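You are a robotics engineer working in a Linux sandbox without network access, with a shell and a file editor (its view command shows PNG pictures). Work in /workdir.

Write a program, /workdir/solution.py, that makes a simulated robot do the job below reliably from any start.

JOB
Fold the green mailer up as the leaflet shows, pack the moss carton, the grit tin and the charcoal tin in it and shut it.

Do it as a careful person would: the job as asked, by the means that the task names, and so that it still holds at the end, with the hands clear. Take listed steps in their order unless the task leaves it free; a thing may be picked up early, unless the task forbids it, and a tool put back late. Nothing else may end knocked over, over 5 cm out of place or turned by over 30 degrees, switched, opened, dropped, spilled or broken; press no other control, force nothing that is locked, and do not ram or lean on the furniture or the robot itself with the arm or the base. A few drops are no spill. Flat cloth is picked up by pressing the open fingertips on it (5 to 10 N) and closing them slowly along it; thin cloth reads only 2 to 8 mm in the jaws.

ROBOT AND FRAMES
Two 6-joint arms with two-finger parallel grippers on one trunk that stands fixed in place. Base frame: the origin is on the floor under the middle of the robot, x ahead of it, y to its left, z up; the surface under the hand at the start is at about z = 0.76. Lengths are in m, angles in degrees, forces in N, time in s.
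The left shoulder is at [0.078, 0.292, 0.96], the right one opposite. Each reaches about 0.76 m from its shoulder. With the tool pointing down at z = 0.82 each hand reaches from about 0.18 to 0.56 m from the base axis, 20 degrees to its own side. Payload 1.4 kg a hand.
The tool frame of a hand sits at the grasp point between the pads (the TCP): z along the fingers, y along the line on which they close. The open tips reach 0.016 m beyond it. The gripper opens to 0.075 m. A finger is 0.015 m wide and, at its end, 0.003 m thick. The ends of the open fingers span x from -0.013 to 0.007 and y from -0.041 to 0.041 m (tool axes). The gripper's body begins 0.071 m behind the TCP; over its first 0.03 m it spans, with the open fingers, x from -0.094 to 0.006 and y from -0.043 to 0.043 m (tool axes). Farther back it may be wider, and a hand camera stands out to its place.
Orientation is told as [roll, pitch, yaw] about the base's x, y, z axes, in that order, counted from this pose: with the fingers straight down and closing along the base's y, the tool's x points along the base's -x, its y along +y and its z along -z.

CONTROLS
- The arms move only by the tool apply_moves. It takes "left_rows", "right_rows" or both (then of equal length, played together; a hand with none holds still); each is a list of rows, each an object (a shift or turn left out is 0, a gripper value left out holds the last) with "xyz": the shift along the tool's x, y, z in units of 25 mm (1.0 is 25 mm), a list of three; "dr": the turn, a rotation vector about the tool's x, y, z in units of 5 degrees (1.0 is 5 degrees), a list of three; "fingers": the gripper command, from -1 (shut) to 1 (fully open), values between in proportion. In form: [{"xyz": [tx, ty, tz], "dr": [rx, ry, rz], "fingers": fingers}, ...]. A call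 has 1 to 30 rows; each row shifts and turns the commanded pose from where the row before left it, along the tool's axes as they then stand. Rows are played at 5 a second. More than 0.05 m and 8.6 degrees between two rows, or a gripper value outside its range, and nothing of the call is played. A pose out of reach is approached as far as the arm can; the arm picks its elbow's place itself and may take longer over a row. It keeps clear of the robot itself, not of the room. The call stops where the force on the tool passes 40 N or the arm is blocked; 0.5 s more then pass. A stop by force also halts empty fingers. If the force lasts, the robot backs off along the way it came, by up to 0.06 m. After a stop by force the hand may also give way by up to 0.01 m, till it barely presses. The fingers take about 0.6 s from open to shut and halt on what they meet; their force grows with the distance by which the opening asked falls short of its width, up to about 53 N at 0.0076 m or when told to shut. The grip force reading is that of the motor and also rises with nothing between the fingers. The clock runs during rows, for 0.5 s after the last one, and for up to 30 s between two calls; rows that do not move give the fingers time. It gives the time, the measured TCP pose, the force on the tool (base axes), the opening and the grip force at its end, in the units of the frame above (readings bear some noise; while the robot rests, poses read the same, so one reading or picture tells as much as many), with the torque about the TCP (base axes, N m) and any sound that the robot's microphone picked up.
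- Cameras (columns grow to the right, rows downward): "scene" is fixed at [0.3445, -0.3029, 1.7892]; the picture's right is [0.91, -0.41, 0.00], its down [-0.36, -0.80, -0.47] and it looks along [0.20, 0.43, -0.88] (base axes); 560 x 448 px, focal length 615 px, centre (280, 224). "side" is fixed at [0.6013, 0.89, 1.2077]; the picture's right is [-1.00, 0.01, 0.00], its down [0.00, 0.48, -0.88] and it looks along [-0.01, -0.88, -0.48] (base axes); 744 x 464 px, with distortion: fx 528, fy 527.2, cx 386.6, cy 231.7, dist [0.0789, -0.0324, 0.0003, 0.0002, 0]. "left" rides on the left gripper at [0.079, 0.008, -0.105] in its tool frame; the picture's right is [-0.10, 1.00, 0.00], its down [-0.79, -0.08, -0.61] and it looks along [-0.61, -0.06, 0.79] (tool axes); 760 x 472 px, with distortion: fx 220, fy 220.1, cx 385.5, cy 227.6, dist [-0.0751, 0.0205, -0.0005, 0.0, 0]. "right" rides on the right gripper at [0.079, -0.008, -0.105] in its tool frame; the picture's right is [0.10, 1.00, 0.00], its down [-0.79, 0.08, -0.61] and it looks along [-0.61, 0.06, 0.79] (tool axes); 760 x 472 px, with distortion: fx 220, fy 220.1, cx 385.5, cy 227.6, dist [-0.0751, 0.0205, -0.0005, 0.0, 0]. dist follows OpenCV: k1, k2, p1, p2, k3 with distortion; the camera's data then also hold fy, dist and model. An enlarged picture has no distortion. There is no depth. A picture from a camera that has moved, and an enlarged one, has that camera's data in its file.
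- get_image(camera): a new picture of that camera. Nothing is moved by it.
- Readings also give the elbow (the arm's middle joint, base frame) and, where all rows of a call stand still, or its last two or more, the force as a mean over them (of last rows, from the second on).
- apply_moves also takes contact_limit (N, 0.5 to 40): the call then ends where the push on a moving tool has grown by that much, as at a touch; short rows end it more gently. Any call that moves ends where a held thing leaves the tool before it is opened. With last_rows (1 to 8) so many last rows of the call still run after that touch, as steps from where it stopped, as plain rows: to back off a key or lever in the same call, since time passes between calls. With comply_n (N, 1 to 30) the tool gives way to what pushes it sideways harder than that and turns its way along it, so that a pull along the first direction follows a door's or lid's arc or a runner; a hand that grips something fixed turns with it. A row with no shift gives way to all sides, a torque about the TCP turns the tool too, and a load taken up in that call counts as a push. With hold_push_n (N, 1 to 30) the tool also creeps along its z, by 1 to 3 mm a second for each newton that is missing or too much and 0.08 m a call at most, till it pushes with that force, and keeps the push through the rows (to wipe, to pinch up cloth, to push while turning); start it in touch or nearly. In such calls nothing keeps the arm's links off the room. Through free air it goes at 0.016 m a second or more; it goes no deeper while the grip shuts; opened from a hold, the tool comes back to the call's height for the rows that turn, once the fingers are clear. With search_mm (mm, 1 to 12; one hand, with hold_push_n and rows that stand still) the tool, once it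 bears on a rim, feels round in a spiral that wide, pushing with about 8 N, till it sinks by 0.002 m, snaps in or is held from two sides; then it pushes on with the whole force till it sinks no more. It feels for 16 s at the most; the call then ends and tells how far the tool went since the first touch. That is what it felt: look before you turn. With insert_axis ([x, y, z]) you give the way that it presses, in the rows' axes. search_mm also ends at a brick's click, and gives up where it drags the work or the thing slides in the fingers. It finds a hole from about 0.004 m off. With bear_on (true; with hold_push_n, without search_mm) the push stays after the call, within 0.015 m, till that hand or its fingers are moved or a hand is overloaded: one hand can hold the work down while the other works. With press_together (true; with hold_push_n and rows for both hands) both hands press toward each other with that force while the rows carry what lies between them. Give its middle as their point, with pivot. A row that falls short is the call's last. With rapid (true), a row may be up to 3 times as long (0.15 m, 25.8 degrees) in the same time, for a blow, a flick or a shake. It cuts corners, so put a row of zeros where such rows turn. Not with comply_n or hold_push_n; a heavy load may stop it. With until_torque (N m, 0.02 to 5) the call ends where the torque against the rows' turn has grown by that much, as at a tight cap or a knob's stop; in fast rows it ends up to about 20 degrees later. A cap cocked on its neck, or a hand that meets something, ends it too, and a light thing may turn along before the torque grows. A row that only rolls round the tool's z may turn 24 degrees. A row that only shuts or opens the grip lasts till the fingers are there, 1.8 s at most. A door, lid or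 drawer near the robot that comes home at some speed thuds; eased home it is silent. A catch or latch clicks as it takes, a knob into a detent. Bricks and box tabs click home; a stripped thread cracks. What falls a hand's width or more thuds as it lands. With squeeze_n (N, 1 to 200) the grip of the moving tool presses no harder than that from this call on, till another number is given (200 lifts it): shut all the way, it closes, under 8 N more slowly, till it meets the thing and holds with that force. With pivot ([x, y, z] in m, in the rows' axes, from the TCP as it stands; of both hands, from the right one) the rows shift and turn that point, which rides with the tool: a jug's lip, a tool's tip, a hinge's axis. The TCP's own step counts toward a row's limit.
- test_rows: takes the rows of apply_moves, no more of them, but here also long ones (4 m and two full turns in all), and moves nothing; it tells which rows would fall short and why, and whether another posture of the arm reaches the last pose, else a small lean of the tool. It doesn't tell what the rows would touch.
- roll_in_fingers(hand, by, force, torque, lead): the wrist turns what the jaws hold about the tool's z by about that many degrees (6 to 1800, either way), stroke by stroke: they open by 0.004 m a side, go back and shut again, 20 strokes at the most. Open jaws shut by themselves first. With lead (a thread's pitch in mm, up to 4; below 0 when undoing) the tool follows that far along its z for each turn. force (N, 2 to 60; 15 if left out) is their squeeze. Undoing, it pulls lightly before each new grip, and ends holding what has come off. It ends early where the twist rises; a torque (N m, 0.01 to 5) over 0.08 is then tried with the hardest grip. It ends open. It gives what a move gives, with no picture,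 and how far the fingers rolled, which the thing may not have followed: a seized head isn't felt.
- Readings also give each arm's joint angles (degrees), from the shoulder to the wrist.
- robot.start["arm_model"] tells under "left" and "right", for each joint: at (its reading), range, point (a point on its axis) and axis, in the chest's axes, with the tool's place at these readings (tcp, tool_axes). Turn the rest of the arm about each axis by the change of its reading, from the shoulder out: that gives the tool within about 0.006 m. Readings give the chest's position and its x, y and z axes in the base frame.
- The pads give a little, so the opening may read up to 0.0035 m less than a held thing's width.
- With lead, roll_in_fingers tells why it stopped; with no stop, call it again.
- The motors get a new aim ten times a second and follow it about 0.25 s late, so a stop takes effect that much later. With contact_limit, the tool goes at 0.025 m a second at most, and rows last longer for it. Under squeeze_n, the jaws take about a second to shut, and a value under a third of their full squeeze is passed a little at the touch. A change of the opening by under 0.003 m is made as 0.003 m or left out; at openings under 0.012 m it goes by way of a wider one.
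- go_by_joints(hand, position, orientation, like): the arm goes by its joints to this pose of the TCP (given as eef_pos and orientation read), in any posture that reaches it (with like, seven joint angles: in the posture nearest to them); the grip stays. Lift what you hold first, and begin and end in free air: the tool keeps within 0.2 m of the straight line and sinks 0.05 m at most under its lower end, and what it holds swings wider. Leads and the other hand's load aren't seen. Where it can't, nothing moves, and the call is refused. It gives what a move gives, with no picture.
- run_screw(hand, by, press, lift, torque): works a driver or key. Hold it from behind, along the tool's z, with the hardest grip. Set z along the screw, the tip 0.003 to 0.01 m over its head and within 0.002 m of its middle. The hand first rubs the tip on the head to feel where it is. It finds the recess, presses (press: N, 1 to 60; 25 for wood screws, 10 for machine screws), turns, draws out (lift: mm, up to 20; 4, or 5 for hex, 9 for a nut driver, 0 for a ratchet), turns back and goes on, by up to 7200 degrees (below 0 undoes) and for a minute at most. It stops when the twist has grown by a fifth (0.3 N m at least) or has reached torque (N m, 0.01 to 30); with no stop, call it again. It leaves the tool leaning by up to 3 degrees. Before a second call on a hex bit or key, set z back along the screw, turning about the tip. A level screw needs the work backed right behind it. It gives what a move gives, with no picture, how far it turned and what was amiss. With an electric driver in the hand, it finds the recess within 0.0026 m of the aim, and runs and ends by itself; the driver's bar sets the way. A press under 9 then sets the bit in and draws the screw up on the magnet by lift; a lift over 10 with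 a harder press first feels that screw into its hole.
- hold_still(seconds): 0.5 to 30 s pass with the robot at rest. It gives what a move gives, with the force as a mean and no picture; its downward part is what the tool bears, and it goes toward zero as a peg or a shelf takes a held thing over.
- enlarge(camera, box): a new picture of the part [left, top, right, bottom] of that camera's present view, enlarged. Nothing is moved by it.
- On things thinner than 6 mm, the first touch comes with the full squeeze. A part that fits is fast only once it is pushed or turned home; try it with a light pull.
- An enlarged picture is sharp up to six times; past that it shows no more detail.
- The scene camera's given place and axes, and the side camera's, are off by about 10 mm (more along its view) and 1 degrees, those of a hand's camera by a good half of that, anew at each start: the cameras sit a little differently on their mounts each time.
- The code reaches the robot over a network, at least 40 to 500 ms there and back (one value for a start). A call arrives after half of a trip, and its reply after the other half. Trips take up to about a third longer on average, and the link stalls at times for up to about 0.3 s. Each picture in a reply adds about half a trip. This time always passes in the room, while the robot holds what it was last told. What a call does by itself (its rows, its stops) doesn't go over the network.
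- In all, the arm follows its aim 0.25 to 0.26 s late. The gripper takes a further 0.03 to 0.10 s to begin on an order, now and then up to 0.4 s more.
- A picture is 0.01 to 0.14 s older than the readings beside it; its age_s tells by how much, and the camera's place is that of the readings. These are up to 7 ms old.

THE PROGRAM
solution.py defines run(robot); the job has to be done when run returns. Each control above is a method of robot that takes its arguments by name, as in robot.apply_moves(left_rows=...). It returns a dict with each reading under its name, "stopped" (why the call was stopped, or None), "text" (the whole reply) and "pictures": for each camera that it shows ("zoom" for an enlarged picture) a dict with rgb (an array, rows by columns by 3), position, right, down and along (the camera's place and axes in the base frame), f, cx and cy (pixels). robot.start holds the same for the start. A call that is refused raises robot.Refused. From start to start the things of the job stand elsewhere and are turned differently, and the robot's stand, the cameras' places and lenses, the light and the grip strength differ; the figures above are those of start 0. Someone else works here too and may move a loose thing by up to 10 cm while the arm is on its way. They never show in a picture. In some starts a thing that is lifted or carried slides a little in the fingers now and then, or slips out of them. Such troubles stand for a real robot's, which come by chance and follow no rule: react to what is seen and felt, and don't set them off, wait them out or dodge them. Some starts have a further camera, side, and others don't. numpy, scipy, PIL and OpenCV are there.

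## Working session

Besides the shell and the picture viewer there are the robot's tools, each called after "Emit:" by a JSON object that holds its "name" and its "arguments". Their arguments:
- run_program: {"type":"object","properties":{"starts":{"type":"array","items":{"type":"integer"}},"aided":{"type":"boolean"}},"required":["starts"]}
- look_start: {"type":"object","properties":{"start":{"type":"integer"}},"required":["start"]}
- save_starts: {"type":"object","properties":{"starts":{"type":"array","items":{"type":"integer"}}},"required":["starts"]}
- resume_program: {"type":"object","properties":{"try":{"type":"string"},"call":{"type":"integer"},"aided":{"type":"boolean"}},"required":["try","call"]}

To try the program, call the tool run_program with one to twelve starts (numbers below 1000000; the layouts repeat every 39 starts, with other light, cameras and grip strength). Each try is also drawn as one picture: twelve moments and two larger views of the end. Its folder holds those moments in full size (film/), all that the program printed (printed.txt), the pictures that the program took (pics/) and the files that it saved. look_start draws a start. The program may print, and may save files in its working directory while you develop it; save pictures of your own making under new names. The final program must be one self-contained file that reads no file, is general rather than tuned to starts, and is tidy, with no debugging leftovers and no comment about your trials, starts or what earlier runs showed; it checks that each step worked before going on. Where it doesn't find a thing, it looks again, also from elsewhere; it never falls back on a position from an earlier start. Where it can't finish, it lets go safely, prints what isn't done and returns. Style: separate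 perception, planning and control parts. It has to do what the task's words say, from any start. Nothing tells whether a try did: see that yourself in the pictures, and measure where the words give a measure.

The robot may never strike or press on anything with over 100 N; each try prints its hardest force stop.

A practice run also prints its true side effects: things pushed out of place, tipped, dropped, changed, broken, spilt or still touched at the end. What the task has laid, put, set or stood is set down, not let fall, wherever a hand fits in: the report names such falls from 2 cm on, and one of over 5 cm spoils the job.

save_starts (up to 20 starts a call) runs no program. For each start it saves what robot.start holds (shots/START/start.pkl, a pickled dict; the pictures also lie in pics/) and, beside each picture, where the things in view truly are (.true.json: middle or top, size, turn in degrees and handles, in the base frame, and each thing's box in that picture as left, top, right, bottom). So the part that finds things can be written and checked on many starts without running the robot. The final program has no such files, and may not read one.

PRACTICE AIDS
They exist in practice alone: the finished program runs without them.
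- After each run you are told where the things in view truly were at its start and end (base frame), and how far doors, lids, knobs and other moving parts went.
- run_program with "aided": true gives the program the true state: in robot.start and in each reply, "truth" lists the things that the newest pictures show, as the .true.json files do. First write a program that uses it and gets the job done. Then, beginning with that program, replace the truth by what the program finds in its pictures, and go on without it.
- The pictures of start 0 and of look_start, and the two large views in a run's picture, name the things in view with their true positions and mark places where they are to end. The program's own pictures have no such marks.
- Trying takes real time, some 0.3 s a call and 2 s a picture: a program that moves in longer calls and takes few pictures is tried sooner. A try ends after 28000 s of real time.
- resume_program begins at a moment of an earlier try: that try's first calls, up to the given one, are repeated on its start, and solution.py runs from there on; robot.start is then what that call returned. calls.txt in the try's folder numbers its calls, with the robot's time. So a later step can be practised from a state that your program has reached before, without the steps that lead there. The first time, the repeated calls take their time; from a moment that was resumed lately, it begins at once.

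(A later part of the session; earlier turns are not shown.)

```bash
cd /workdir; grep -n "class Arm" -A150 src/a_geo.py | cut -d- -f2- | cut -c1-150
```

```text
157:class Arm:
    """Kinematics of one arm, with the errors of its readings once they are measured."""

    LOW = np.array([-148, -88, 2, -88, 2, -118.])
    HIGH = np.array([173, 118, 175, 88, 178, 118.])
    DRAWN_AT = np.array([0, 0, 90, 90, 90, 0.])
    DOWN = np.diag([-1., 1, -1])
    STIFFNESS = np.radians([80, 80, 80, 10, 10, 10])  # N m per degree, seen by the readings
    SAG = np.array([0.06, 0.06, 0.08, 0.3, 0.3, 0.3])  # degrees per N m, not seen by them
    FRICTION = np.array([0.1, 0.3, 0.15, 0.15, 0.18, 0.2])  # degrees by which joints stick
    MASSES = ((1, mm(80, 0, 1100), 1.4), (2, mm(200, 0, 1284), 1.0), (3, mm(360, 0, 1250), 0.47),
              (4, mm(325, 0, 1200), 0.4), (5, mm(315, 0, 1120), 0.7))
    LINK_BALLS = (
        (4, beads([325, 0, 1210], [325, 0, 1190], 32, 2)),
        (3, np.r_[beads([360, 0, 1275], [375, 0, 1240], 32, 2),
                  beads([375, 0, 1210], [400, 0, 1210], 38, 2)]),
        (2, np.r_[beads([325, -12, 1284], [325, 12, 1284], 36, 2),
                  beads([290, 0, 1284], [160, 0, 1284], 36, 4),
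                  beads([120, 0, 1280], [80, 0, 1224], 45, 2)]),
        (1, beads([80, 0, 1224], [80, 0, 1066], 42, 4)))

    def __init__(self, hand):
        self.side = side = SIDE[hand]
        self.across = mm(0, 300 * side, 0)
        self.pivots = self.across + mm([60, 0, 919], [80, 0, 960], [80, 0, 1224], [325, 0, 1284],
                                       [325, 0, 1210], [325, 0, 1210])
        self.axes = np.array([-side * Z, Y, Y, Y, side * X, side * Z])
        self.flange = frame(self.DOWN, self.across + mm(281, 0, 1043.7))
        self.offsets = np.zeros(6)
        self.base = np.eye(4)
        self.mount = None

    def links(self, joints):
        poses, pose = [], np.eye(4)
        for i in range(6):
            pose = pose @ hinge(self.pivots[i], self.axes[i], joints[..., i] - self.DRAWN_AT[i])
            poses.append(pose)
        return np.stack(poses, -3)

    def forward(self, joints):
        return self.links(joints)[..., 5, :, :] @ self.flange

    def solve(self, pose):
        """Joint angles of the ideal arm for tool poses; NaN where they are out of reach."""
        wrist = carry(pose, mm(-44, 0, -166.3)) - self.across - mm(60, 0, 960)
        heading = np.degrees(np.arctan2(wrist[..., 1], wrist[..., 0]))
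        rotation = turn(Z, -heading) @ pose[..., :3, :3]
        pitch = np.degrees(np.arctan2(-rotation[..., 0, 2], -rotation[..., 2, 2]))
        roll = np.degrees(np.arcsin(np.clip(rotation[..., 1, 2], -1, 1)))
        rest = turn(X, -roll) @ turn(Y, -pitch) @ rotation @ self.DOWN
        spin = np.degrees(np.arctan2(rest[..., 1, 0], rest[..., 0, 0]))
        out = norm(wrist[..., :2]) - 0.02 + 0.074 * sind(pitch)
        up = wrist[..., 2] + 0.074 * cosd(pitch)
        upper, fore = 0.264, np.hypot(0.245, 0.06)
        cosine = (out ** 2 + up ** 2 - upper ** 2 - fore ** 2) / (2 * upper * fore)
        bend = np.arccos(np.where(abs(cosine) <= 1, cosine, np.nan))
        shoulder = np.degrees(np.arctan2(out, up)
                              - np.arctan2(fore * np.sin(bend), upper + fore * np.cos(bend)))
        elbow = np.degrees(bend + np.arctan2(0.06, 0.245))
        return np.stack([-self.side * heading, shoulder, elbow, 180 + pitch - shoulder - elbow,
                         90 + self.side * roll, self.side * spin], -1)

    def torques(self, joints, force=np.zeros(3), point=TIP):
        """Joint torques of the arm's weight, and of a force on a point of the tool."""
        links = self.links(joints)
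        pivots, axes = carry(links, self.pivots), rotate(links, self.axes)

        def moments(place, load):
            return (np.cross(place[..., None, :] - pivots, load[..., None, :]) * axes).sum(-1)

        weight = sum(moments(carry(links[..., i, :, :], centre + self.across), -9.81 * mass * Z)
                     * (np.arange(6) <= i) for i, centre, mass in self.MASSES)
        return weight, moments(carry(links[..., 5, :, :] @ self.flange, point), np.asarray(force))

    def true_joints(self, read_pose, force=np.zeros(3)):
        joints = self.solve(read_pose)
        return joints + self.offsets + self.SAG * sum(self.torques(joints, force))

    def true_pose(self, read_pose, force=np.zeros(3)):
        return self.base @ self.forward(self.true_joints(read_pose, force))

    def joints_at(self, pose):
        return self.solve(inverse(self.base) @ pose)

    def motor_aim(self, pose, push=np.zeros(3), point=TIP):
        """The motors' aim that rests the tool at a true pose while it pushes with a force."""
        joints = self.joints_at(pose)
        weight, load = self.torques(joints, push, point)
        return joints - self.offsets - self.SAG * (weight - load) + load / self.STIFFNESS

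    def exerted(self, aim, joints, point=TIP):
        """The force with which a point of the tool pushes, by how far the joints trail their aim."""
        levers = np.stack([self.torques(joints, axis, point)[1] for axis in np.eye(3)], 1)
        return np.linalg.lstsq(levers / (self.STIFFNESS * self.FRICTION)[:, None],
                               (aim - joints) / self.FRICTION, rcond=None)[0]

    def leeway(self, aim):
        """Degrees left to the nearest joint limit or to the stretched elbow."""
        room = np.minimum(aim - self.LOW, self.HIGH - aim).min(-1)
        return np.nan_to_num(np.minimum(room, (aim[..., 2] - 20) / 2), nan=-90)

    def balls(self, joints, opening):
        """Centres and radii of the spheres that fill gripper and arm."""
        links = self.base @ self.links(joints)
        parts = [(links[..., 5, :, :] @ self.flange, gripper_balls(opening))]
        parts += [(links[..., i, :, :], balls + [*self.across, 0]) for i, balls in self.LINK_BALLS]
        centres = [balls[:, :3] @ np.swapaxes(pose[..., :3, :3], -1, -2) + pose[..., None, :3, 3]
                   for pose, balls in parts]
        return np.concatenate(centres, -2), np.concatenate([balls[:, 3] for _, balls in parts])


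CARD = 0.003


class Panel:
    """A flat piece of the mailer: its parent, hinge and outline as they lie in the blank."""

    def __init__(self, parent, point, axis, outline):
        self.parent = parent
        self.point, self.axis = mm(*point, 0), np.array([*axis, 0.])
        self.outline = np.c_[mm(*outline), np.zeros(len(outline))]
        self.normals = np.cross(unit(np.roll(self.outline, -1, 0) - self.outline), Z)
        self.reach = (self.outline * self.normals).sum(1)

    def outside(self, points):
        """How far points, given in the panel's frame, lie beyond its outline."""
        return (points @ self.normals.T - self.reach).max(-1)


def mailer_panels():
    def band(u0, u1, v):
        return [(u0, -v), (u1, -v), (u1, v), (u0, v)]

    def strip(v0, v1, u0, u1):
        return [(-u0, v0), (u0, v0), (u1, v1), (-u1, v1)]

    tuck = [(230.5, 77.5), (268, 77.5), (278, 74.5), (285, 67.5), (288, 58)]
    ear = [(60, 90), (118.8, 90), (117.2, 117), (103.6, 142.5), (63.5, 142.5), (60, 139)]
    wing = [(123.5, 83), (223, 83), (203.5, 137.7), (169, 137.7), (152.5, 126.3), (137.5, 113),
            (127.5, 98)]
    panels = {
        'floor': Panel(None, (0, 0), (1, 0), band(-56.5, 56.5, 93.3)),
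        'front': Panel('floor', (-56.5, 0), (0, 1), band(-120.7, -56.5, 90)),
        'back': Panel('floor', (56.5, 0), (0, -1), band(56.5, 121.5, 90)),
        'lid': Panel('back', (121.5, 0), (0, -1), band(121.5, 230.5, 83)),
        'tuck': Panel('lid', (230.5, 0), (0, -1), [(u, -v) for u, v in tuck] + tuck[::-1])}
    paired = {
        'front ear': ('front', 90, [(-u, v) for u, v in ear[::-1]]),
        'back ear': ('back', 90, ear),
        'outer': ('floor', 93.3, strip(93.3, 158.3, 57.5, 57.5)),
        'top': ('outer', 158.3, strip(158.3, 165.2, 54, 54)),
```

```bash
cd /workdir; ls runs/061_start11; sed -n '60,66p' runs/061_start11/calls.txt | cut -c1-300; grep "TXT 6[2-5]" runs/061_start11/log.txt | cut -c1-260; grep "STOP" runs/061_start*/log.txt | cut -c200-
```

```text
calls.txt
ck_0.pkl
ck_117.pkl
ck_132.pkl
ck_140.pkl
ck_148.pkl
ck_156.pkl
ck_164.pkl
ck_37.pkl
ck_72.pkl
film
film.png
log.txt
looks.pkl
pics
printed.txt
solution.py
60 95.5 s get_image
61 95.8 s get_image
62 99.6 s apply_moves
63 101.0 s apply_moves
64 102.4 s apply_moves
65 103.7 s apply_moves
66 103.8 s enlarge
   TXT 63 stops so far: 1, the hardest at 40 N
   TXT 63 stopped in row 1 (left hand): the force on the tool passed its limit at 40 N (the readings are from after the stop); the commanded pose is now the measured one
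   TXT 64 stops so far: 1, the hardest at 40 N
   TXT 65 stops so far: 1, the hardest at 40 N
0.0, 1.0], [-0.0, -0.0, -26.0]) ('r', [-0.0, 0.0, -1.0], [0.0, 0.0, 0.0])
0.0, 5.0], [-0.0, -0.0, -26.0]) ('r', [1.0, 0.0, -0.0], [0.0, 0.0, 0.0])
 0.0, 2.0], [-0.0, -0.0, -26.0]) ('r', [1.0, 1.0, -0.0], [0.0, 0.0, 0.0])
[-0.0, -0.0, -13.0])
-1.0, -1.0], [-0.0, -0.0, -26.0]) ('r', [0.0, 0.0, -0.0], [0.0, 0.0, 0.0])
```

```bash
cd /workdir; for d in 15 20 7; do echo "## $d"; grep -v "TXT\|KEY\|good\|FAILED\|RECOV\|==" runs/061_start$d/log.txt | sed 's/stopped in row.*//; s/  */ /g' | cut -c1-110 | grep -v "LOOK.*mv0 *$" | head -$([ $d = 7 ] && echo 20 || echo 42); done
```

```text
## 15
 gauge [1.9 3. 0. 0. 0. 0.5] table 0.176 0.646
34 59s LOOK ag0.96 [302 291] -6 e0.5/-0.0 mv1 
 41 run l [ 0 0 23] err [-4.5 0.7 -5. ] P [1.1 0.5 4.6] op 0.0 
44 72s LOOK ag0.89 [398 293] -7 e1.0/0.1 mv17 
 49 run l [ 0 0 23] err [-3.2 1.2 -4.1] P [ 0.3 -0.1 3. ] op 0.0 
52 82s LOOK ag0.90 [402 292] -7 e0.5/0.2 mv10 
 57 run l [ 0 0 23] err [-2.9 -0.5 -3.5] P [ 0.3 -0. 2.1] op 0.0 
60 92s LOOK ag0.91 [403 292] -7 e1.0/0.3 mv9 
 69 lever l [-65 28 3] err [-5.6 -0.7 -1.5] P [ -0.9 -0.7 -23.4] op 74.6 
 71 lever l [-39 28 -3] err [11.4 -2.2 -6.2] P [ -0.4 -0.4 -19.8] op 21.1 
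 72 lever l [-51 28 33] err [-1.7 -0.2 -1.7] P [ 0.4 -0.3 2.1] op 75.0 
75 120s LOOK ag0.93 [397 292] -7 e0.5/0.6 mv7 FR=3
 80 lever l [-65 28 3] err [-10. -1.5 -3.6] P [ -1.2 -1.1 -21.3] op 74.8 
 STOP 81 
86 133s LOOK ag0.94 [399 294] -7 e0.4/0.1 mv3 
 95 run l [ 0 0 23] err [-10.7 -3.6 -9.5] P [1. 0.8 2.7] op 0.0 
98 149s LOOK ag0.91 [399 294] -7 e0.4/0.1 mv10 
 103 run l [ 0 0 23] err [-10.1 -4.8 -9.3] P [0.9 1. 2.2] op 0.0 
106 158s LOOK ag0.90 [401 294] -7 e0.5/0.2 mv8 
 115 lever l [-66 28 3] err [-11.9 -5.4 -3.5] P [ -0.4 0.5 -26.8] op 74.6 
 STOP 116 
121 176s LOOK ag0.93 [403 295] -8 e0.2/0.7 mv4 
 130 run l [ 0 0 23] err [-12.1 -5.9 -9.8] P [1.1 1.3 3.1] op 0.0 
133 193s LOOK ag0.90 [403 295] -8 e0.6/-0.3 mv10 
 138 run l [ 0 0 23] err [-11.9 -5.8 -11.2] P [1.1 1.3 4. ] op 0.0 
141 202s LOOK ag0.90 [403 295] -8 e0.6/-0.3 mv10 
 146 run l [ 0 0 23] err [-10.6 -4.5 -10.9] P [0.8 1.1 1.2] op 0.0 
149 211s LOOK ag0.90 [403 295] -8 e0.6/-0.3 mv10 
 154 run l [ 0 0 23] err [-11.2 -5.6 -10.1] P [1. 1.2 2.3] op 0.0 
157 221s LOOK ag0.90 [403 295] -8 e0.5/-0.3 mv10 
 166 lever l [-66 28 3] err [-13.6 -4.6 -3.6] P [ -0.3 0.2 -25.6] op 74.8 
 168 lever l [-39 28 -3] err [-5.8 -4.5 -0.3] P [ -0.2 0.5 -24.4] op 61.8 
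 169 lever l [-51 28 33] err [-8.2 -2.4 -8.5] P [1. 0.3 1.6] op 74.8 
172 249s LOOK ag0.94 [402 295] -8 e0.5/-0.4 mv1 FR=8
176 255s LOOK ag0.93 [402 295] -8 e0.5/-0.3 mv0 FR=6
180 264s LOOK ag0.88 [402 295] -8 e0.8/-0.4 mv0 FR=7
 STOP 181 
 181 press_on r [ 12 -45 3] err [-0.5 1.6 1.6] P [0. 0. 0.] op 0.0 
186 272s LOOK ag0.88 [402 296] -8 e0.6/0.6 mv1 FR=7
191 280s LOOK ag0.93 [402 293] -8 e0.6/-0.1 mv3 FR=6
OVER 191 280s real 764
## 20
 gauge [-0.1 -9. 0. 0. 0. -0.9] table 0.220 0.474
 41 run l [ 0 0 23] err [-2.3 1.5 -4.3] P [0.2 0.1 1.8] op 0.0 
44 72s LOOK ag0.90 [406 95] 2 e0.3/-0.1 mv6 
 53 lever l [-65 28 3] err [-3.3 2. 0.7] P [ -0.8 0.4 -24.6] op 74.8 
 STOP 54 
59 89s LOOK ag0.94 [406 96] 2 e0.4/-0.4 mv2 
 68 run l [ 0 0 23] err [-7.7 0.3 -9.6] P [1. 1. 4.1] op 0.0 
71 105s LOOK ag0.91 [407 96] 2 e0.7/-0.4 mv10 
 76 run l [ 0 0 23] err [-5.8 -1.7 -8.8] P [0.8 1.1 3. ] op 0.0 
79 113s LOOK ag0.91 [408 96] 2 e0.2/-0.3 mv8 
 88 lever l [-66 28 3] err [-5.4 -1.6 -0.4] P [ -0.6 0.9 -24.4] op 75.0 
 90 lever l [-39 28 -3] err [-1.7 -2.4 2.7] P [ -0.6 0.7 -24.8] op 66.1 
 91 lever l [-51 28 33] err [-4.6 0. -5.9] P [ 0.9 -0. 2.5] op 75.0 
94 141s LOOK ag0.93 [406 96] 2 e0.5/-0.3 mv2 FR=8
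98 146s LOOK ag0.95 [407 96] 2 e0.3/-0.3 mv0 FR=6
102 152s LOOK ag0.91 [406 96] 2 e0.4/-0.3 mv0 FR=8
 103 press_on r [ 12 -45 3] err [ 0.5 -0. 0.9] P [ 0.3 0.8 -21.7] op 0.0 
106 157s LOOK ag0.90 [406 97] 2 e0.6/-0.3 mv0 FR=8
 109 run l [-22 50 42] err [-56.8 6.5 -21.3] P [ 6.6 0.6 -0.5] op 55.7 
 110 run l [-22 50 42] err [-63.4 8.2 -22.9] P [ 7.6 -0.6 -2.2] op 55.7 
 111 run l [-22 50 42] err [-32.4 3.8 -16.4] P [ 4.6 -0.6 -2.4] op 55.4 
 113 run l [-90 50 53] err [-3.3 0.4 -5.2] P [-0.1 -0.6 -2.5] op 54.9 
116 176s LOOK ag0.90 [433 95] -10 e0.5/-0.5 mv48 FR=37
 118 let_go r [ 12 -45 3] err [ 1.5 -2.6 0.8] P [-0.1 0.7 -0.8] op 0.0 
 119 let_go r [ 12 -45 23] err [-1.6 -4.5 -6.4] P [-0.1 0.1 1.5] op 0.0 
123 190s LOOK ag0.93 [432 95] -11 e0.3/0.4 mv1 FR=37
127 197s LOOK ag0.88 [432 95] -11 e0.2/0.4 mv0 FR=37
 128 press_on r [ 12 -45 3] err [0.6 0.2 0.8] P [ 0.1 0.5 -21.1] op 0.0 
131 201s LOOK ag0.89 [432 95] -11 e0.1/0.4 mv0 FR=37
 133 run l [-22 50 42] err [-39.2 -1.6 -18.8] P [4. 1.8 1.3] op 55.4 
 134 run l [-22 50 42] err [-47.6 -1.7 -23.5] P [4.2 2.4 4. ] op 55.4 
 135 run l [-22 50 42] err [-52. 1. -28.] P [4.4 2. 4.8] op 55.4 
 137 run l [-89 50 51] err [-4.7 0.1 -7. ] P [-0.5 1. 1.1] op 54.9 
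140 218s LOOK ag0.89 [439 96] -14 e0.4/-0.4 mv14 FR=44
 142 let_go r [ 12 -45 3] err [1.1 0.9 3.6] P [-0.1 0.6 -1.8] op 0.0 
 143 let_go r [ 12 -45 23] err [-1.6 -2.2 -7. ] P [ 0.1 0.4 -0.6] op 0.0 
147 231s LOOK ag0.93 [439 96] -14 e0.3/-0.4 mv0 FR=41
 148 ease l [-202 235 274] err [ 0.3 3.2 -7. ] P [0.7 0.2 5.3] op 54.9 
153 236s LOOK ag0.93 [439 96] -14 e0.3/-0.4 mv0 FR=41
156 236s LOOK ag0.93 [439 96] -14 e0.3/-0.4 mv0 FR=41
161 240s LOOK ag0.93 [439 96] -14 e0.3/-0.4 mv0 FR=41
164 240s LOOK ag0.93 [439 96] -14 e0.3/-0.4 mv0 FR=41
## 7
 gauge [-10.7 -7.2 0. 0. 0. -1.8] table 0.264 0.470
 41 run l [ 0 0 23] err [ 0.9 3.5 -4.3] P [ 0. -0.3 2.4] op 0.0 
44 74s LOOK ag0.91 [422 129] 59 e0.5/0.5 mv8 
 53 lever l [-66 28 3] err [-1.9 -0.9 2.5] P [ 0.4 0.9 -25.8] op 74.9 
 55 lever l [-39 28 -3] err [ 0.2 -1.2 3.8] P [ -0.1 1. -25. ] op 68.9 
 56 lever l [-52 28 33] err [-1.9 1.8 -4.8] P [ 0.9 -0. 2.4] op 74.9 
59 100s LOOK ag0.94 [421 128] 59 e0.7/-0.4 mv2 FR=9
63 105s LOOK ag0.95 [421 128] 59 e0.6/-0.4 mv0 FR=9
67 112s LOOK ag0.94 [421 128] 59 e0.6/-0.4 mv0 FR=9
 68 press_on l [12 20 3] err [1.1 1.1 1.2] P [ -0.1 0.8 -21.6] op 0.0 
71 116s LOOK ag0.94 [421 128] 59 e0.7/-0.4 mv0 FR=9
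 73 run r [-22 -50 42] err [-0.9 -4.1 5.2] P [ 2.5 0.7 -2.5] op 55.1 
 74 run r [-22 -50 42] err [ 2. -7.4 7. ] P [ 3.1 1.2 -3.6] op 55.1 
 75 run r [-22 -50 42] err [ 7. -10.1 7.1] P [ 2.1 1.4 -3.3] op 55.1 
 76 run r [-22 -50 42] err [ 8.7 -10.5 6.2] P [ 1.2 1.3 -2.6] op 55.1 
 78 run r [-89 -50 52] err [ 0.6 0.4 -4.2] P [ 0.8 0.1 -0.9] op 55.1 
81 136s LOOK ag0.78 [421 128] 59 e1.0/-0.4 mv0 FR=76
 83 let_go l [12 20 3] err [-1.2 1.7 0.4] P [0.4 0. 0.5] op 0.0 
 84 let_go l [12 20 23] err [-1.9 2.4 -3.9] P [0.6 0.2 0.9] op 0.0 
88 148s LOOK ag0.86 [421 128] 59 e0.8/-0.4 mv0 FR=77
```

```bash
cd /workdir; ls runs/061_start20/pics | sed -n '30,75p' | grep png | tr '\n' ' '; ls runs/061_start20/film; grep -l "wedge\|raise_front" runs/0[345]*/log.txt | tr '\n' ' '; grep -h -A14 "== raise_front\|== wedge" runs/059*/log.txt runs/054*/log.txt runs/04[0-9]*/log.txt 2>/dev/null | grep -v "TXT\|KEY" | cut -c1-150 | head -40
```

```text
029_right.png 032_right.png 034_right.png 037_right.png 040_scene.png 041_zoom.png 042_left.png 043_right.png 044_scene.png 045_right.png 047_zoom.png 048_left.png 050_right.png 053_zoom.png 054_left.png 055_right.png 057_zoom.png 059_left.png 060_right.png 062_zoom.png 063_left.png 064_right.png 070_zoom.png 00_0s.png
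01_11s.png
02_32s.png
03_47s.png
04_59s.png
05_72s.png
06_99s.png
07_123s.png
08_152s.png
09_182s.png
10_223s.png
11_259s.png
```

View /workdir/runs/061_start20/film.png

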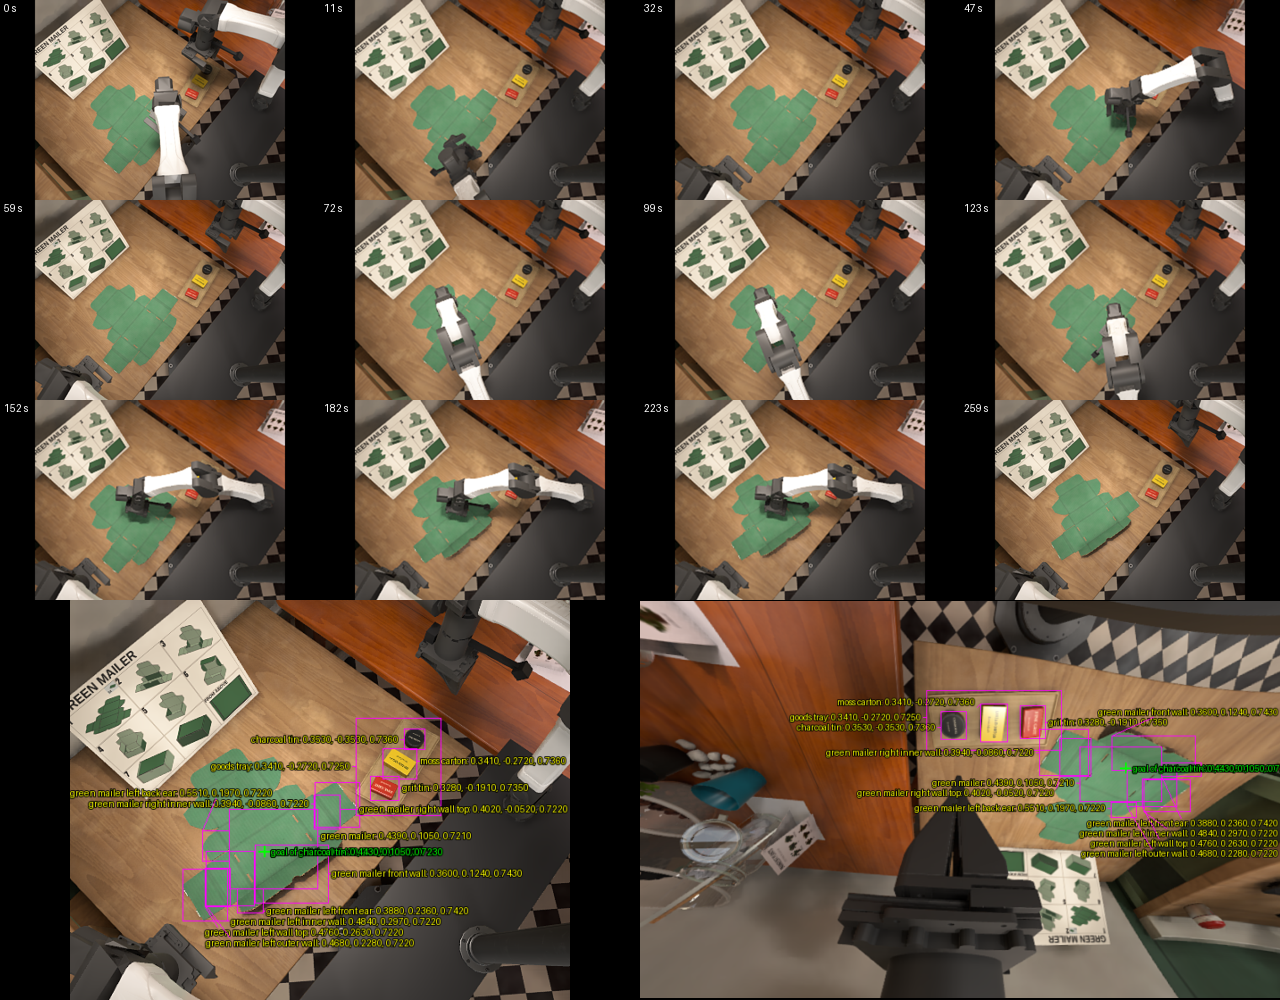

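```bash
cd /workdir; for f in $(grep -l -i "wedge" runs/0[2-5]*/solution.py); do d=$(dirname $f); if grep -q "raise_front\|wedge" $d/log.txt 2>/dev/null; then echo $d; fi; done | tr '\n' ' '; echo; export OMP_NUM_THREADS=1; for s in 0 7 11 20 22; do timeout 100 python3 fake.py $s -v 2>&1 | sed -n '/^raise the front/,/^set the\|^lift/p' | tr '\n' '|' | sed 's/  */ /g'; echo; done
```

```text
runs/024_start22 runs/024_start9 runs/029_start22 
raise the front wall| l [0. 0. 8.] [0, 0, 0] m 16.8| l [-51. 28. 8.] [3, 0, -90] m 9.7| l [12. 45. 8.] [-8, -39, -63] m 10.9| r [-130. -50. 2.] [25, 20, 90] m 0.0|set the mailer where both hands reach it|
raise the front wall| l [0. 0. 8.] [0, 0, -61] m 20.7| l [-51. 28. 8.] [3, 0, -90] m 23.4| l [12. 45. 8.] [-29, -9, -33] m 14.8| r [-130. -50. 2.] [22, 0, -90] m 0.0|set the mailer where both hands reach it|
raise the front wall| l [0. 0. 8.] [0, 0, 12] m 20.7| l [-51. 28. 8.] [3, 0, -90] m 17.0| r [ 12. -45. 8.] [8, 13, 11] m -2.0| l [-130. 28. 2.] [22, -15, 90] m 0.0|set the mailer where both hands reach it|
raise the front wall| l [ 0. -0. 8.] [0, 0, -3] m 20.7| l [-51. 28. 8.] [3, 0, -90] m 17.9| r [ 12. -45. 8.] [1, 15, 27] m 6.6| l [-130. 50. 2.] [19, -20, 90] m 0.0|set the mailer where both hands reach it|
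raise the front wall| l [ 0. -0. 8.] [0, 0, 4] m 20.7| l [-51. 28. 8.] [3, 0, -90] m 13.4| r [ 12. -45. 8.] [-18, 24, 8] m 5.4| l [-130. 50. 2.] [19, -15, -90] m 0.0|set the mailer where both hands reach it|
```

```bash
cd /workdir; for d in runs/024_start22 runs/024_start9 runs/029_start22; do echo "## $d"; grep -v "TXT\|KEY" $d/log.txt | sed 's/  */ /g' | cut -c1-140 | sed -n '/raise_front\|wedge/,+16p' | head -24; done; sed -n '/^def resistance/,/^def [a-z]*_ways/p' src/c_plan.py | head -40; sed -n '/^def postures/,/^class Planner/p' src/c_plan.py | head -30
```

```text
## runs/024_start22
== raise_front 36 72s
 39 r [8. 0. 3.] err [ 1.8 -2.3 1.7] F [ 0.7 1. 23.1] op 0.0
 41 l [-125. 45. 0.] err [-1.9 0.1 1.1] F [-0.5 1.3 5.9] op 54.8
 42 r [10. -2. 3.] err [-6.5 -2.4 2.7] F [10.8 0.1 23.6] op 0.0
 43 r [ 3. -5. 3.] err [-0.9 0.3 2.2] F [ 6.4 0.6 22.5] op 0.0
 44 l [-132. 45. 40.] err [ 0.1 1.7 -0.8] F [ 1. -0.9 0.4] op 54.8
 45 r [ 2. -4. 3.] err [2.8 1.8 2.9] F [-0.2 -0.1 22. ] op 0.0
48 105s LOOK [400. 76.] -4 tilt 0 ?TU,li,lw,ri,rw
 50 l [-125. 45. 0.] err [-1.6 0.3 0.7] F [-1.6 0.8 5.8] op 54.8
 51 r [ 5. -2. 3.] err [-9.1 -3.7 2.6] F [14.6 0.9 23.7] op 0.0
 52 r [-4. -6. 3.] err [-0.6 -0.1 1.9] F [ 6.4 -0.4 23.2] op 0.0
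 53 l [-132. 45. 40.] err [ 0.2 1.9 -1.4] F [ 1.2 -0.2 -0.9] op 54.8
 54 r [-5. -6. 3.] err [1.8 2. 2.6] F [ 1.3 0.4 22.6] op 0.0
57 120s LOOK [393. 75.] -4 tilt 0 ?TU,li,lw,ri,rw
 59 l [-125. 45. 0.] err [-2.1 0.7 0.8] F [-1.1 -0.1 5.3] op 54.8
 60 r [-3. -4. 3.] err [-8.5 -4.1 2.4] F [11.2 -0.8 23.2] op 0.0
 61 r [-11. -8. 3.] err [-1. 0.3 1.9] F [ 6.1 -0.3 21.2] op 0.0
## runs/024_start9
== raise_front 41 74s
 44 r [8. 0. 3.] err [-1.9 -2.8 0.8] F [ 1.8 0.7 23.2] op 0.0
 47 l [-77. 45. 51.] err [-0.2 0.7 -1.3] F [ 0.8 0.8 -0.5] op 54.9
50 100s LOOK [423. 115.] -2 tilt 0 ?TU,li,lw,ri,rw
 53 l [-77. 45. 51.] err [ 1.2 -0.2 -0.8] F [ 0.8 0. -0.1] op 54.9
56 109s LOOK [423. 115.] -2 tilt 0 ?TU,li,lw,ri,rw
 59 l [-77. 45. 51.] err [ 0.4 -0. -0.3] F [ 1.5 0.2 -0.9] op 54.9
62 119s LOOK [423. 115.] -2 tilt 0 ?TU,li,lw,ri,rw
 65 l [-77. 45. 51.] err [0.8 0.4 1.1] F [ 0.2 0.7 -0.7] op 54.9
68 128s LOOK [423. 115.] -2 tilt 0 ?TU,li,lw,ri,rw
 71 l [-77. 45. 51.] err [ 0.3 -1.3 0.8] F [ 0.9 1. -0.1] op 54.9
74 138s LOOK [423. 115.] -2 tilt 0 ?TU,li,lw,ri,rw
FAILED Trouble('the left hand cannot get at the mailer') ['raise_front', 'fold', 'fold_options', 'options']
77 138s LOOK [423. 115.] -2 tilt 0 ?TU,li,lw,ri,rw
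## runs/029_start22
== raise_front 36 72s
 38 l [-65. 28. 3.] err [-3.9 1.5 -0.2] P [ -1. 0.4 -24.9] op 74.7
 40 l [-39. 28. -3.] err [-1.5 1.6 2.5] P [ -0.7 0.3 -23.8] op 68.0
 41 l [-51. 28. 33.] err [-1. 1. -2.9] P [ 0. -0.2 0.6] op 75.0
44 94s LOOK [404. 77.] -4 tilt 0 FR=9 ?LI,TU,lw,ri,rw
 47 r [12. 0. 3.] err [ 3.9 -2.5 3. ] P [ -1.1 0.1 -22.9] op 0.0
 50 l [-22. 50. 42.] err [-11.8 -2. 0.3] P [ 3.4 -0.3 -2.2] op 55.3
 51 l [-22. 50. 42.] err [-17. -3.8 -3.4] P [2.9 1.7 0.4] op 55.3
 53 l [-86. 50. 53.] err [-1.1 0.6 0.1] P [ 0.4 -0.9 -1.5] op 55.0
56 144s LOOK [405. 77.] -4 tilt 0 FR=77 ?TU,li,lw,ri,rw
 58 r [12. 0. 3.] err [ 1.5 -1.5 -0.2] P [-0.2 0.9 -1.1] op 0.0
 59 r [12. 0. 23.] err [ 0.4 -2. -5.6] P [-0.2 0.4 -0.4] op 0.0
== set_out 59 152s
 62 r [-58. -30. 37.] err [ 4.4 11. 15.1] P [ 1.4 1.4 -7.6] op 26.0
 64 r [-58. -30. 37.] err [1.2 8.2 7.9] P [ 0.6 -0.3 -2.3] op 0.0
67 163s LOOK [460. 94.] 6 tilt 1 FR=39 ?LI,TU,li,lw,rw
 68 r [-58. -30. 37.] err [1.6 7. 6.2] P [ 0.6 -0.2 -2.4] op 26.0
def resistance(name, radius, start, angle):
    """The force, at a distance from a crease that rests at one angle, that holds it at another."""
    share = np.clip((angle - start) / max(20, 1.5 * start), 0, 1 - max(angle, 0) / 400)
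    return share * CREASE * np.ptp(PANELS[name].outline @ PANELS[name].axis) / radius


def press_ways(mailer, spot, force, later=(), opening=0.):
def postures(pose, pitches, rolls, spins):
    """Tool orientations in a frame and their costs, from choices of pitch, roll and spin."""
    choices = np.array(list(itertools.product(pitches, rolls, spins)))
    return pose[:3, :3] @ lean(*choices[..., 0].T), choices[..., 1].sum(1)


def any_posture():
    """Tool orientations that lean any way, and their costs."""
    choices = [(tilt, heading, spin) for tilt in (0, 15, 30, 40, 50, 60)
               for heading in range(0, 360, {0: 360, 15: 45}.get(tilt, 20)) for spin in range(-150, 151, 30)]
    tilt, heading, spin = np.array(choices, float).T
    return turn(Z, heading) @ lean(tilt, 0, spin - heading), (tilt / 45) ** 2 + (spin / 150) ** 2


ANY_POSTURE = any_posture()


class Way:
    """A waypoint of the fingers, and the mailer as it stands when they are there.

    push is the force to exert; touch names the panels that the fingers may meet; facing is the
    direction in which the place lies from the shut tips; swing turns the tool with its work;
    point is the part of the tool that is meant.
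    """

    def __init__(self, place, mailer, opening=0., push=np.zeros(3), touch=(), facing=np.zeros(3),
                 swing=np.eye(3), spin=0., point=TIP, speed=0.08, dwell=0.):
        self.place, self.mailer, self.opening, self.push = place, mailer, opening, push
        self.touch, self.facing, self.swing, self.point = touch, facing, swing, point
        self.spin, self.speed, self.dwell = spin, speed, dwell
```

```bash
cd /workdir; sed -n '/^def press_ways/,/^def slide/p' src/c_plan.py; sed -n '/def prying_place/,/def work_place/p' src/c_plan.py; sed -n '/^class Way/,/^class Planner/p' src/c_plan.py | sed -n '15,75p'
```

```text
def press_ways(mailer, spot, force, later=(), opening=0.):
    """Come down on a flat panel and press on it, clear of the mailer's later states too."""
    place, down, touch = mailer.at(*spot, 3), -Z * (opening == 0), ['floor', 'left outer', 'right outer', 'table']
    landed = Way(place, mailer, opening, -2 * Z, touch, down, speed=GENTLE)
    return [Way(place + 0.025 * Z, mailer, opening), landed.but(place=place + 0.005 * Z, push=0 * Z, speed=0.06), landed,
            *(landed.but(mailer=state, push=-force * Z, speed=0.06) for state in (mailer, *later))]


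def drag_ways(mailer, shift):
    """Press on the flat blank and slide it along, against its friction on the table."""
    ways = press_ways(mailer, (0, 0), 10)
    start, moved = ways[-1], mailer.moved(frame(place=shift) @ mailer.pose)
    pulls = [(0, mailer, 5), (1, moved, 5), (1, moved, 0)]
    return [*ways, *(Way(start.place + share * shift, state, 0, start.push + pull * unit(shift), start.touch, -Z)
                     for share, state, pull in pulls), Way(start.place + shift + 0.02 * Z, moved)]


def front_grip_ways(mailer, v, angles=()):
    """Come down over the front wall, grip it and turn it to the given angles."""
    def way(angle, slant=0., height=36, opening=0.):
        turned = mailer.folded({'front': angle})
        return Way(turned.at(-56.5 - height, v, 0, 'front'), turned, opening, touch=['front'],
                   swing=turn(mailer.along(Y), angle + slant - 90))

    start = mailer.angles['front']
    slant = np.clip(80 - start, 0, 8)
    over = way(start, slant, 64, HOLD)
    return [over.but(place=over.place + 0.022 * Z, touch=()), way(start, slant, 36, HOLD), way(start + slant),
            *map(way, angles)]


def side_grip_ways(mailer, hand, u):
    """Come down over a finished side wall and grip it."""
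    touch = side_parts(hand)
    return [Way(mailer.at(u, SIDE[hand] * 89.9, z), mailer, opening, touch=touch * (z < 70))
            for z, opening in ((82, 0.04), (32, 0.04), (32, 0))]


def ear_grip_ways(mailer, hand):
    """Come down over a back ear, grip it, and stand the back wall upright by it."""
    ear = f'{hand} back ear'
    upright = mailer.folded({'back': 93, ear: 88})

    def way(share, height=35, opening=0.):
        state = mailer.folded({name: mailer.angles[name] + share * (upright.angles[name] - mailer.angles[name])
                               for name in ('back', ear)})
        return Way(state.at(56.5 + height, SIDE[hand] * 124, 0, ear), state, opening, touch=[ear] * (height < 70),
                   swing=state.frames[ear][:3, :3] @ upright.frames[ear][:3, :3].T, speed=0.06)

    return [way(0, 84, HOLD), way(0, 35, HOLD), way(0), way(0.5), way(1)]


def carried(way, move):
    """The waypoint of a gripping hand after it has moved the mailer."""
    return Way(carry(move, way.place), way.mailer.moved(move @ way.mailer.pose), touch=way.touch,
               swing=move[:3, :3] @ way.swing)


def slide(start, goal):
    def prying_place(self, blank):
        """The shift to the nearest place for the blank at which the fingers get at its front edge."""
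        def flaw(shift):
            moved = blank.moved(frame(place=shift) @ blank.pose)
            edge = min(moved.at(-120.7, v)[0] for v in (-40, 40))
            reach = EDGES.placed(moved, Z)[0].max(0)
            spare = min(self.clearance(moved), self.front + 0.525 - reach[0], self.left + 0.01 - reach[1])
            return (norm(shift) + 20 * (max(max(0.29, self.front) - edge, 0) + max(0.004 - spare, 0))
                    + 4 * max(moved.pose[0, 3] - 0.42, 0))

        return min((mm(x, y, 0) for x in range(-100, 170, 10) for y in (0, -30, 30, 60, -60, 90)), key=flaw)

    def work_place(self, mailer, yaw, variant):
    def but(self, **changes):
        return Way(**vars(self) | changes)

    def poses(self, rotations):
        rotations = self.swing @ rotations @ turn(Z, -self.spin)
        bulk = abs(self.facing @ rotations) @ mm(6, 2.5, 0)
        return frame(rotations, self.place - bulk[..., None] * self.facing - rotations @ self.point)


class Stroke:
    """Waypoints of one hand with the tool orientation that was chosen for them."""

    def __init__(self, hand, ways, rotation, margin=0., cost=0.):
        self.hand, self.ways, self.rotation, self.margin, self.cost = hand, ways, rotation, margin, cost
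        self.score = min(margin, 0.008) - 0.002 * cost
        self.poses = np.array([way.poses(rotation) for way in ways])

    def part(self, start, end=None):
        return Stroke(self.hand, self.ways[start:end], self.rotation, self.margin, self.cost)

    def but(self, **changes):
        return Stroke(self.hand, [way.but(**changes) for way in self.ways], self.rotation, self.margin, self.cost)

    def along(self, *ways):
        """Other waypoints for the same hand in the same orientation."""
        return Stroke(self.hand, list(ways), self.rotation)

    def moved(self, move):
        return self.along(*(way.but(place=carry(move, way.place), swing=move[:3, :3] @ way.swing,
                                    mailer=way.mailer.moved(move @ way.mailer.pose)) for way in self.ways))


def ranked(strokes):
    if not strokes:
        raise NoWay('no hand gets at the place')
    return sorted(strokes, key=lambda stroke: -stroke.score)


def first_of(plan, choices):
    """The result of planning for the first choice that allows it."""
    for choice in choices:
        with contextlib.suppress(NoWay):
            return plan(choice)
    raise NoWay('no hand gets at the place')


def matching(picks, puts):
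    """The best pair of strokes that hold a good in the same way."""
    pairs = [(pick, puts[grasp]) for grasp, pick in picks.items() if grasp in puts]
    if not pairs:
        raise NoWay('no grasp suits both places')
    return max(pairs, key=lambda pair: pair[0].score + pair[1].score)


def sphere_gaps(centres, radii, others, other_radii):
    """The least gap from each of several sets of spheres to another set."""
    squares = (centres ** 2).sum(-1)[..., None] + (others ** 2).sum(-1) - 2 * centres @ others.T
    return (np.sqrt(np.maximum(squares, 0)) - radii[:, None] - other_radii).min((-1, -2))


class Planner:
```

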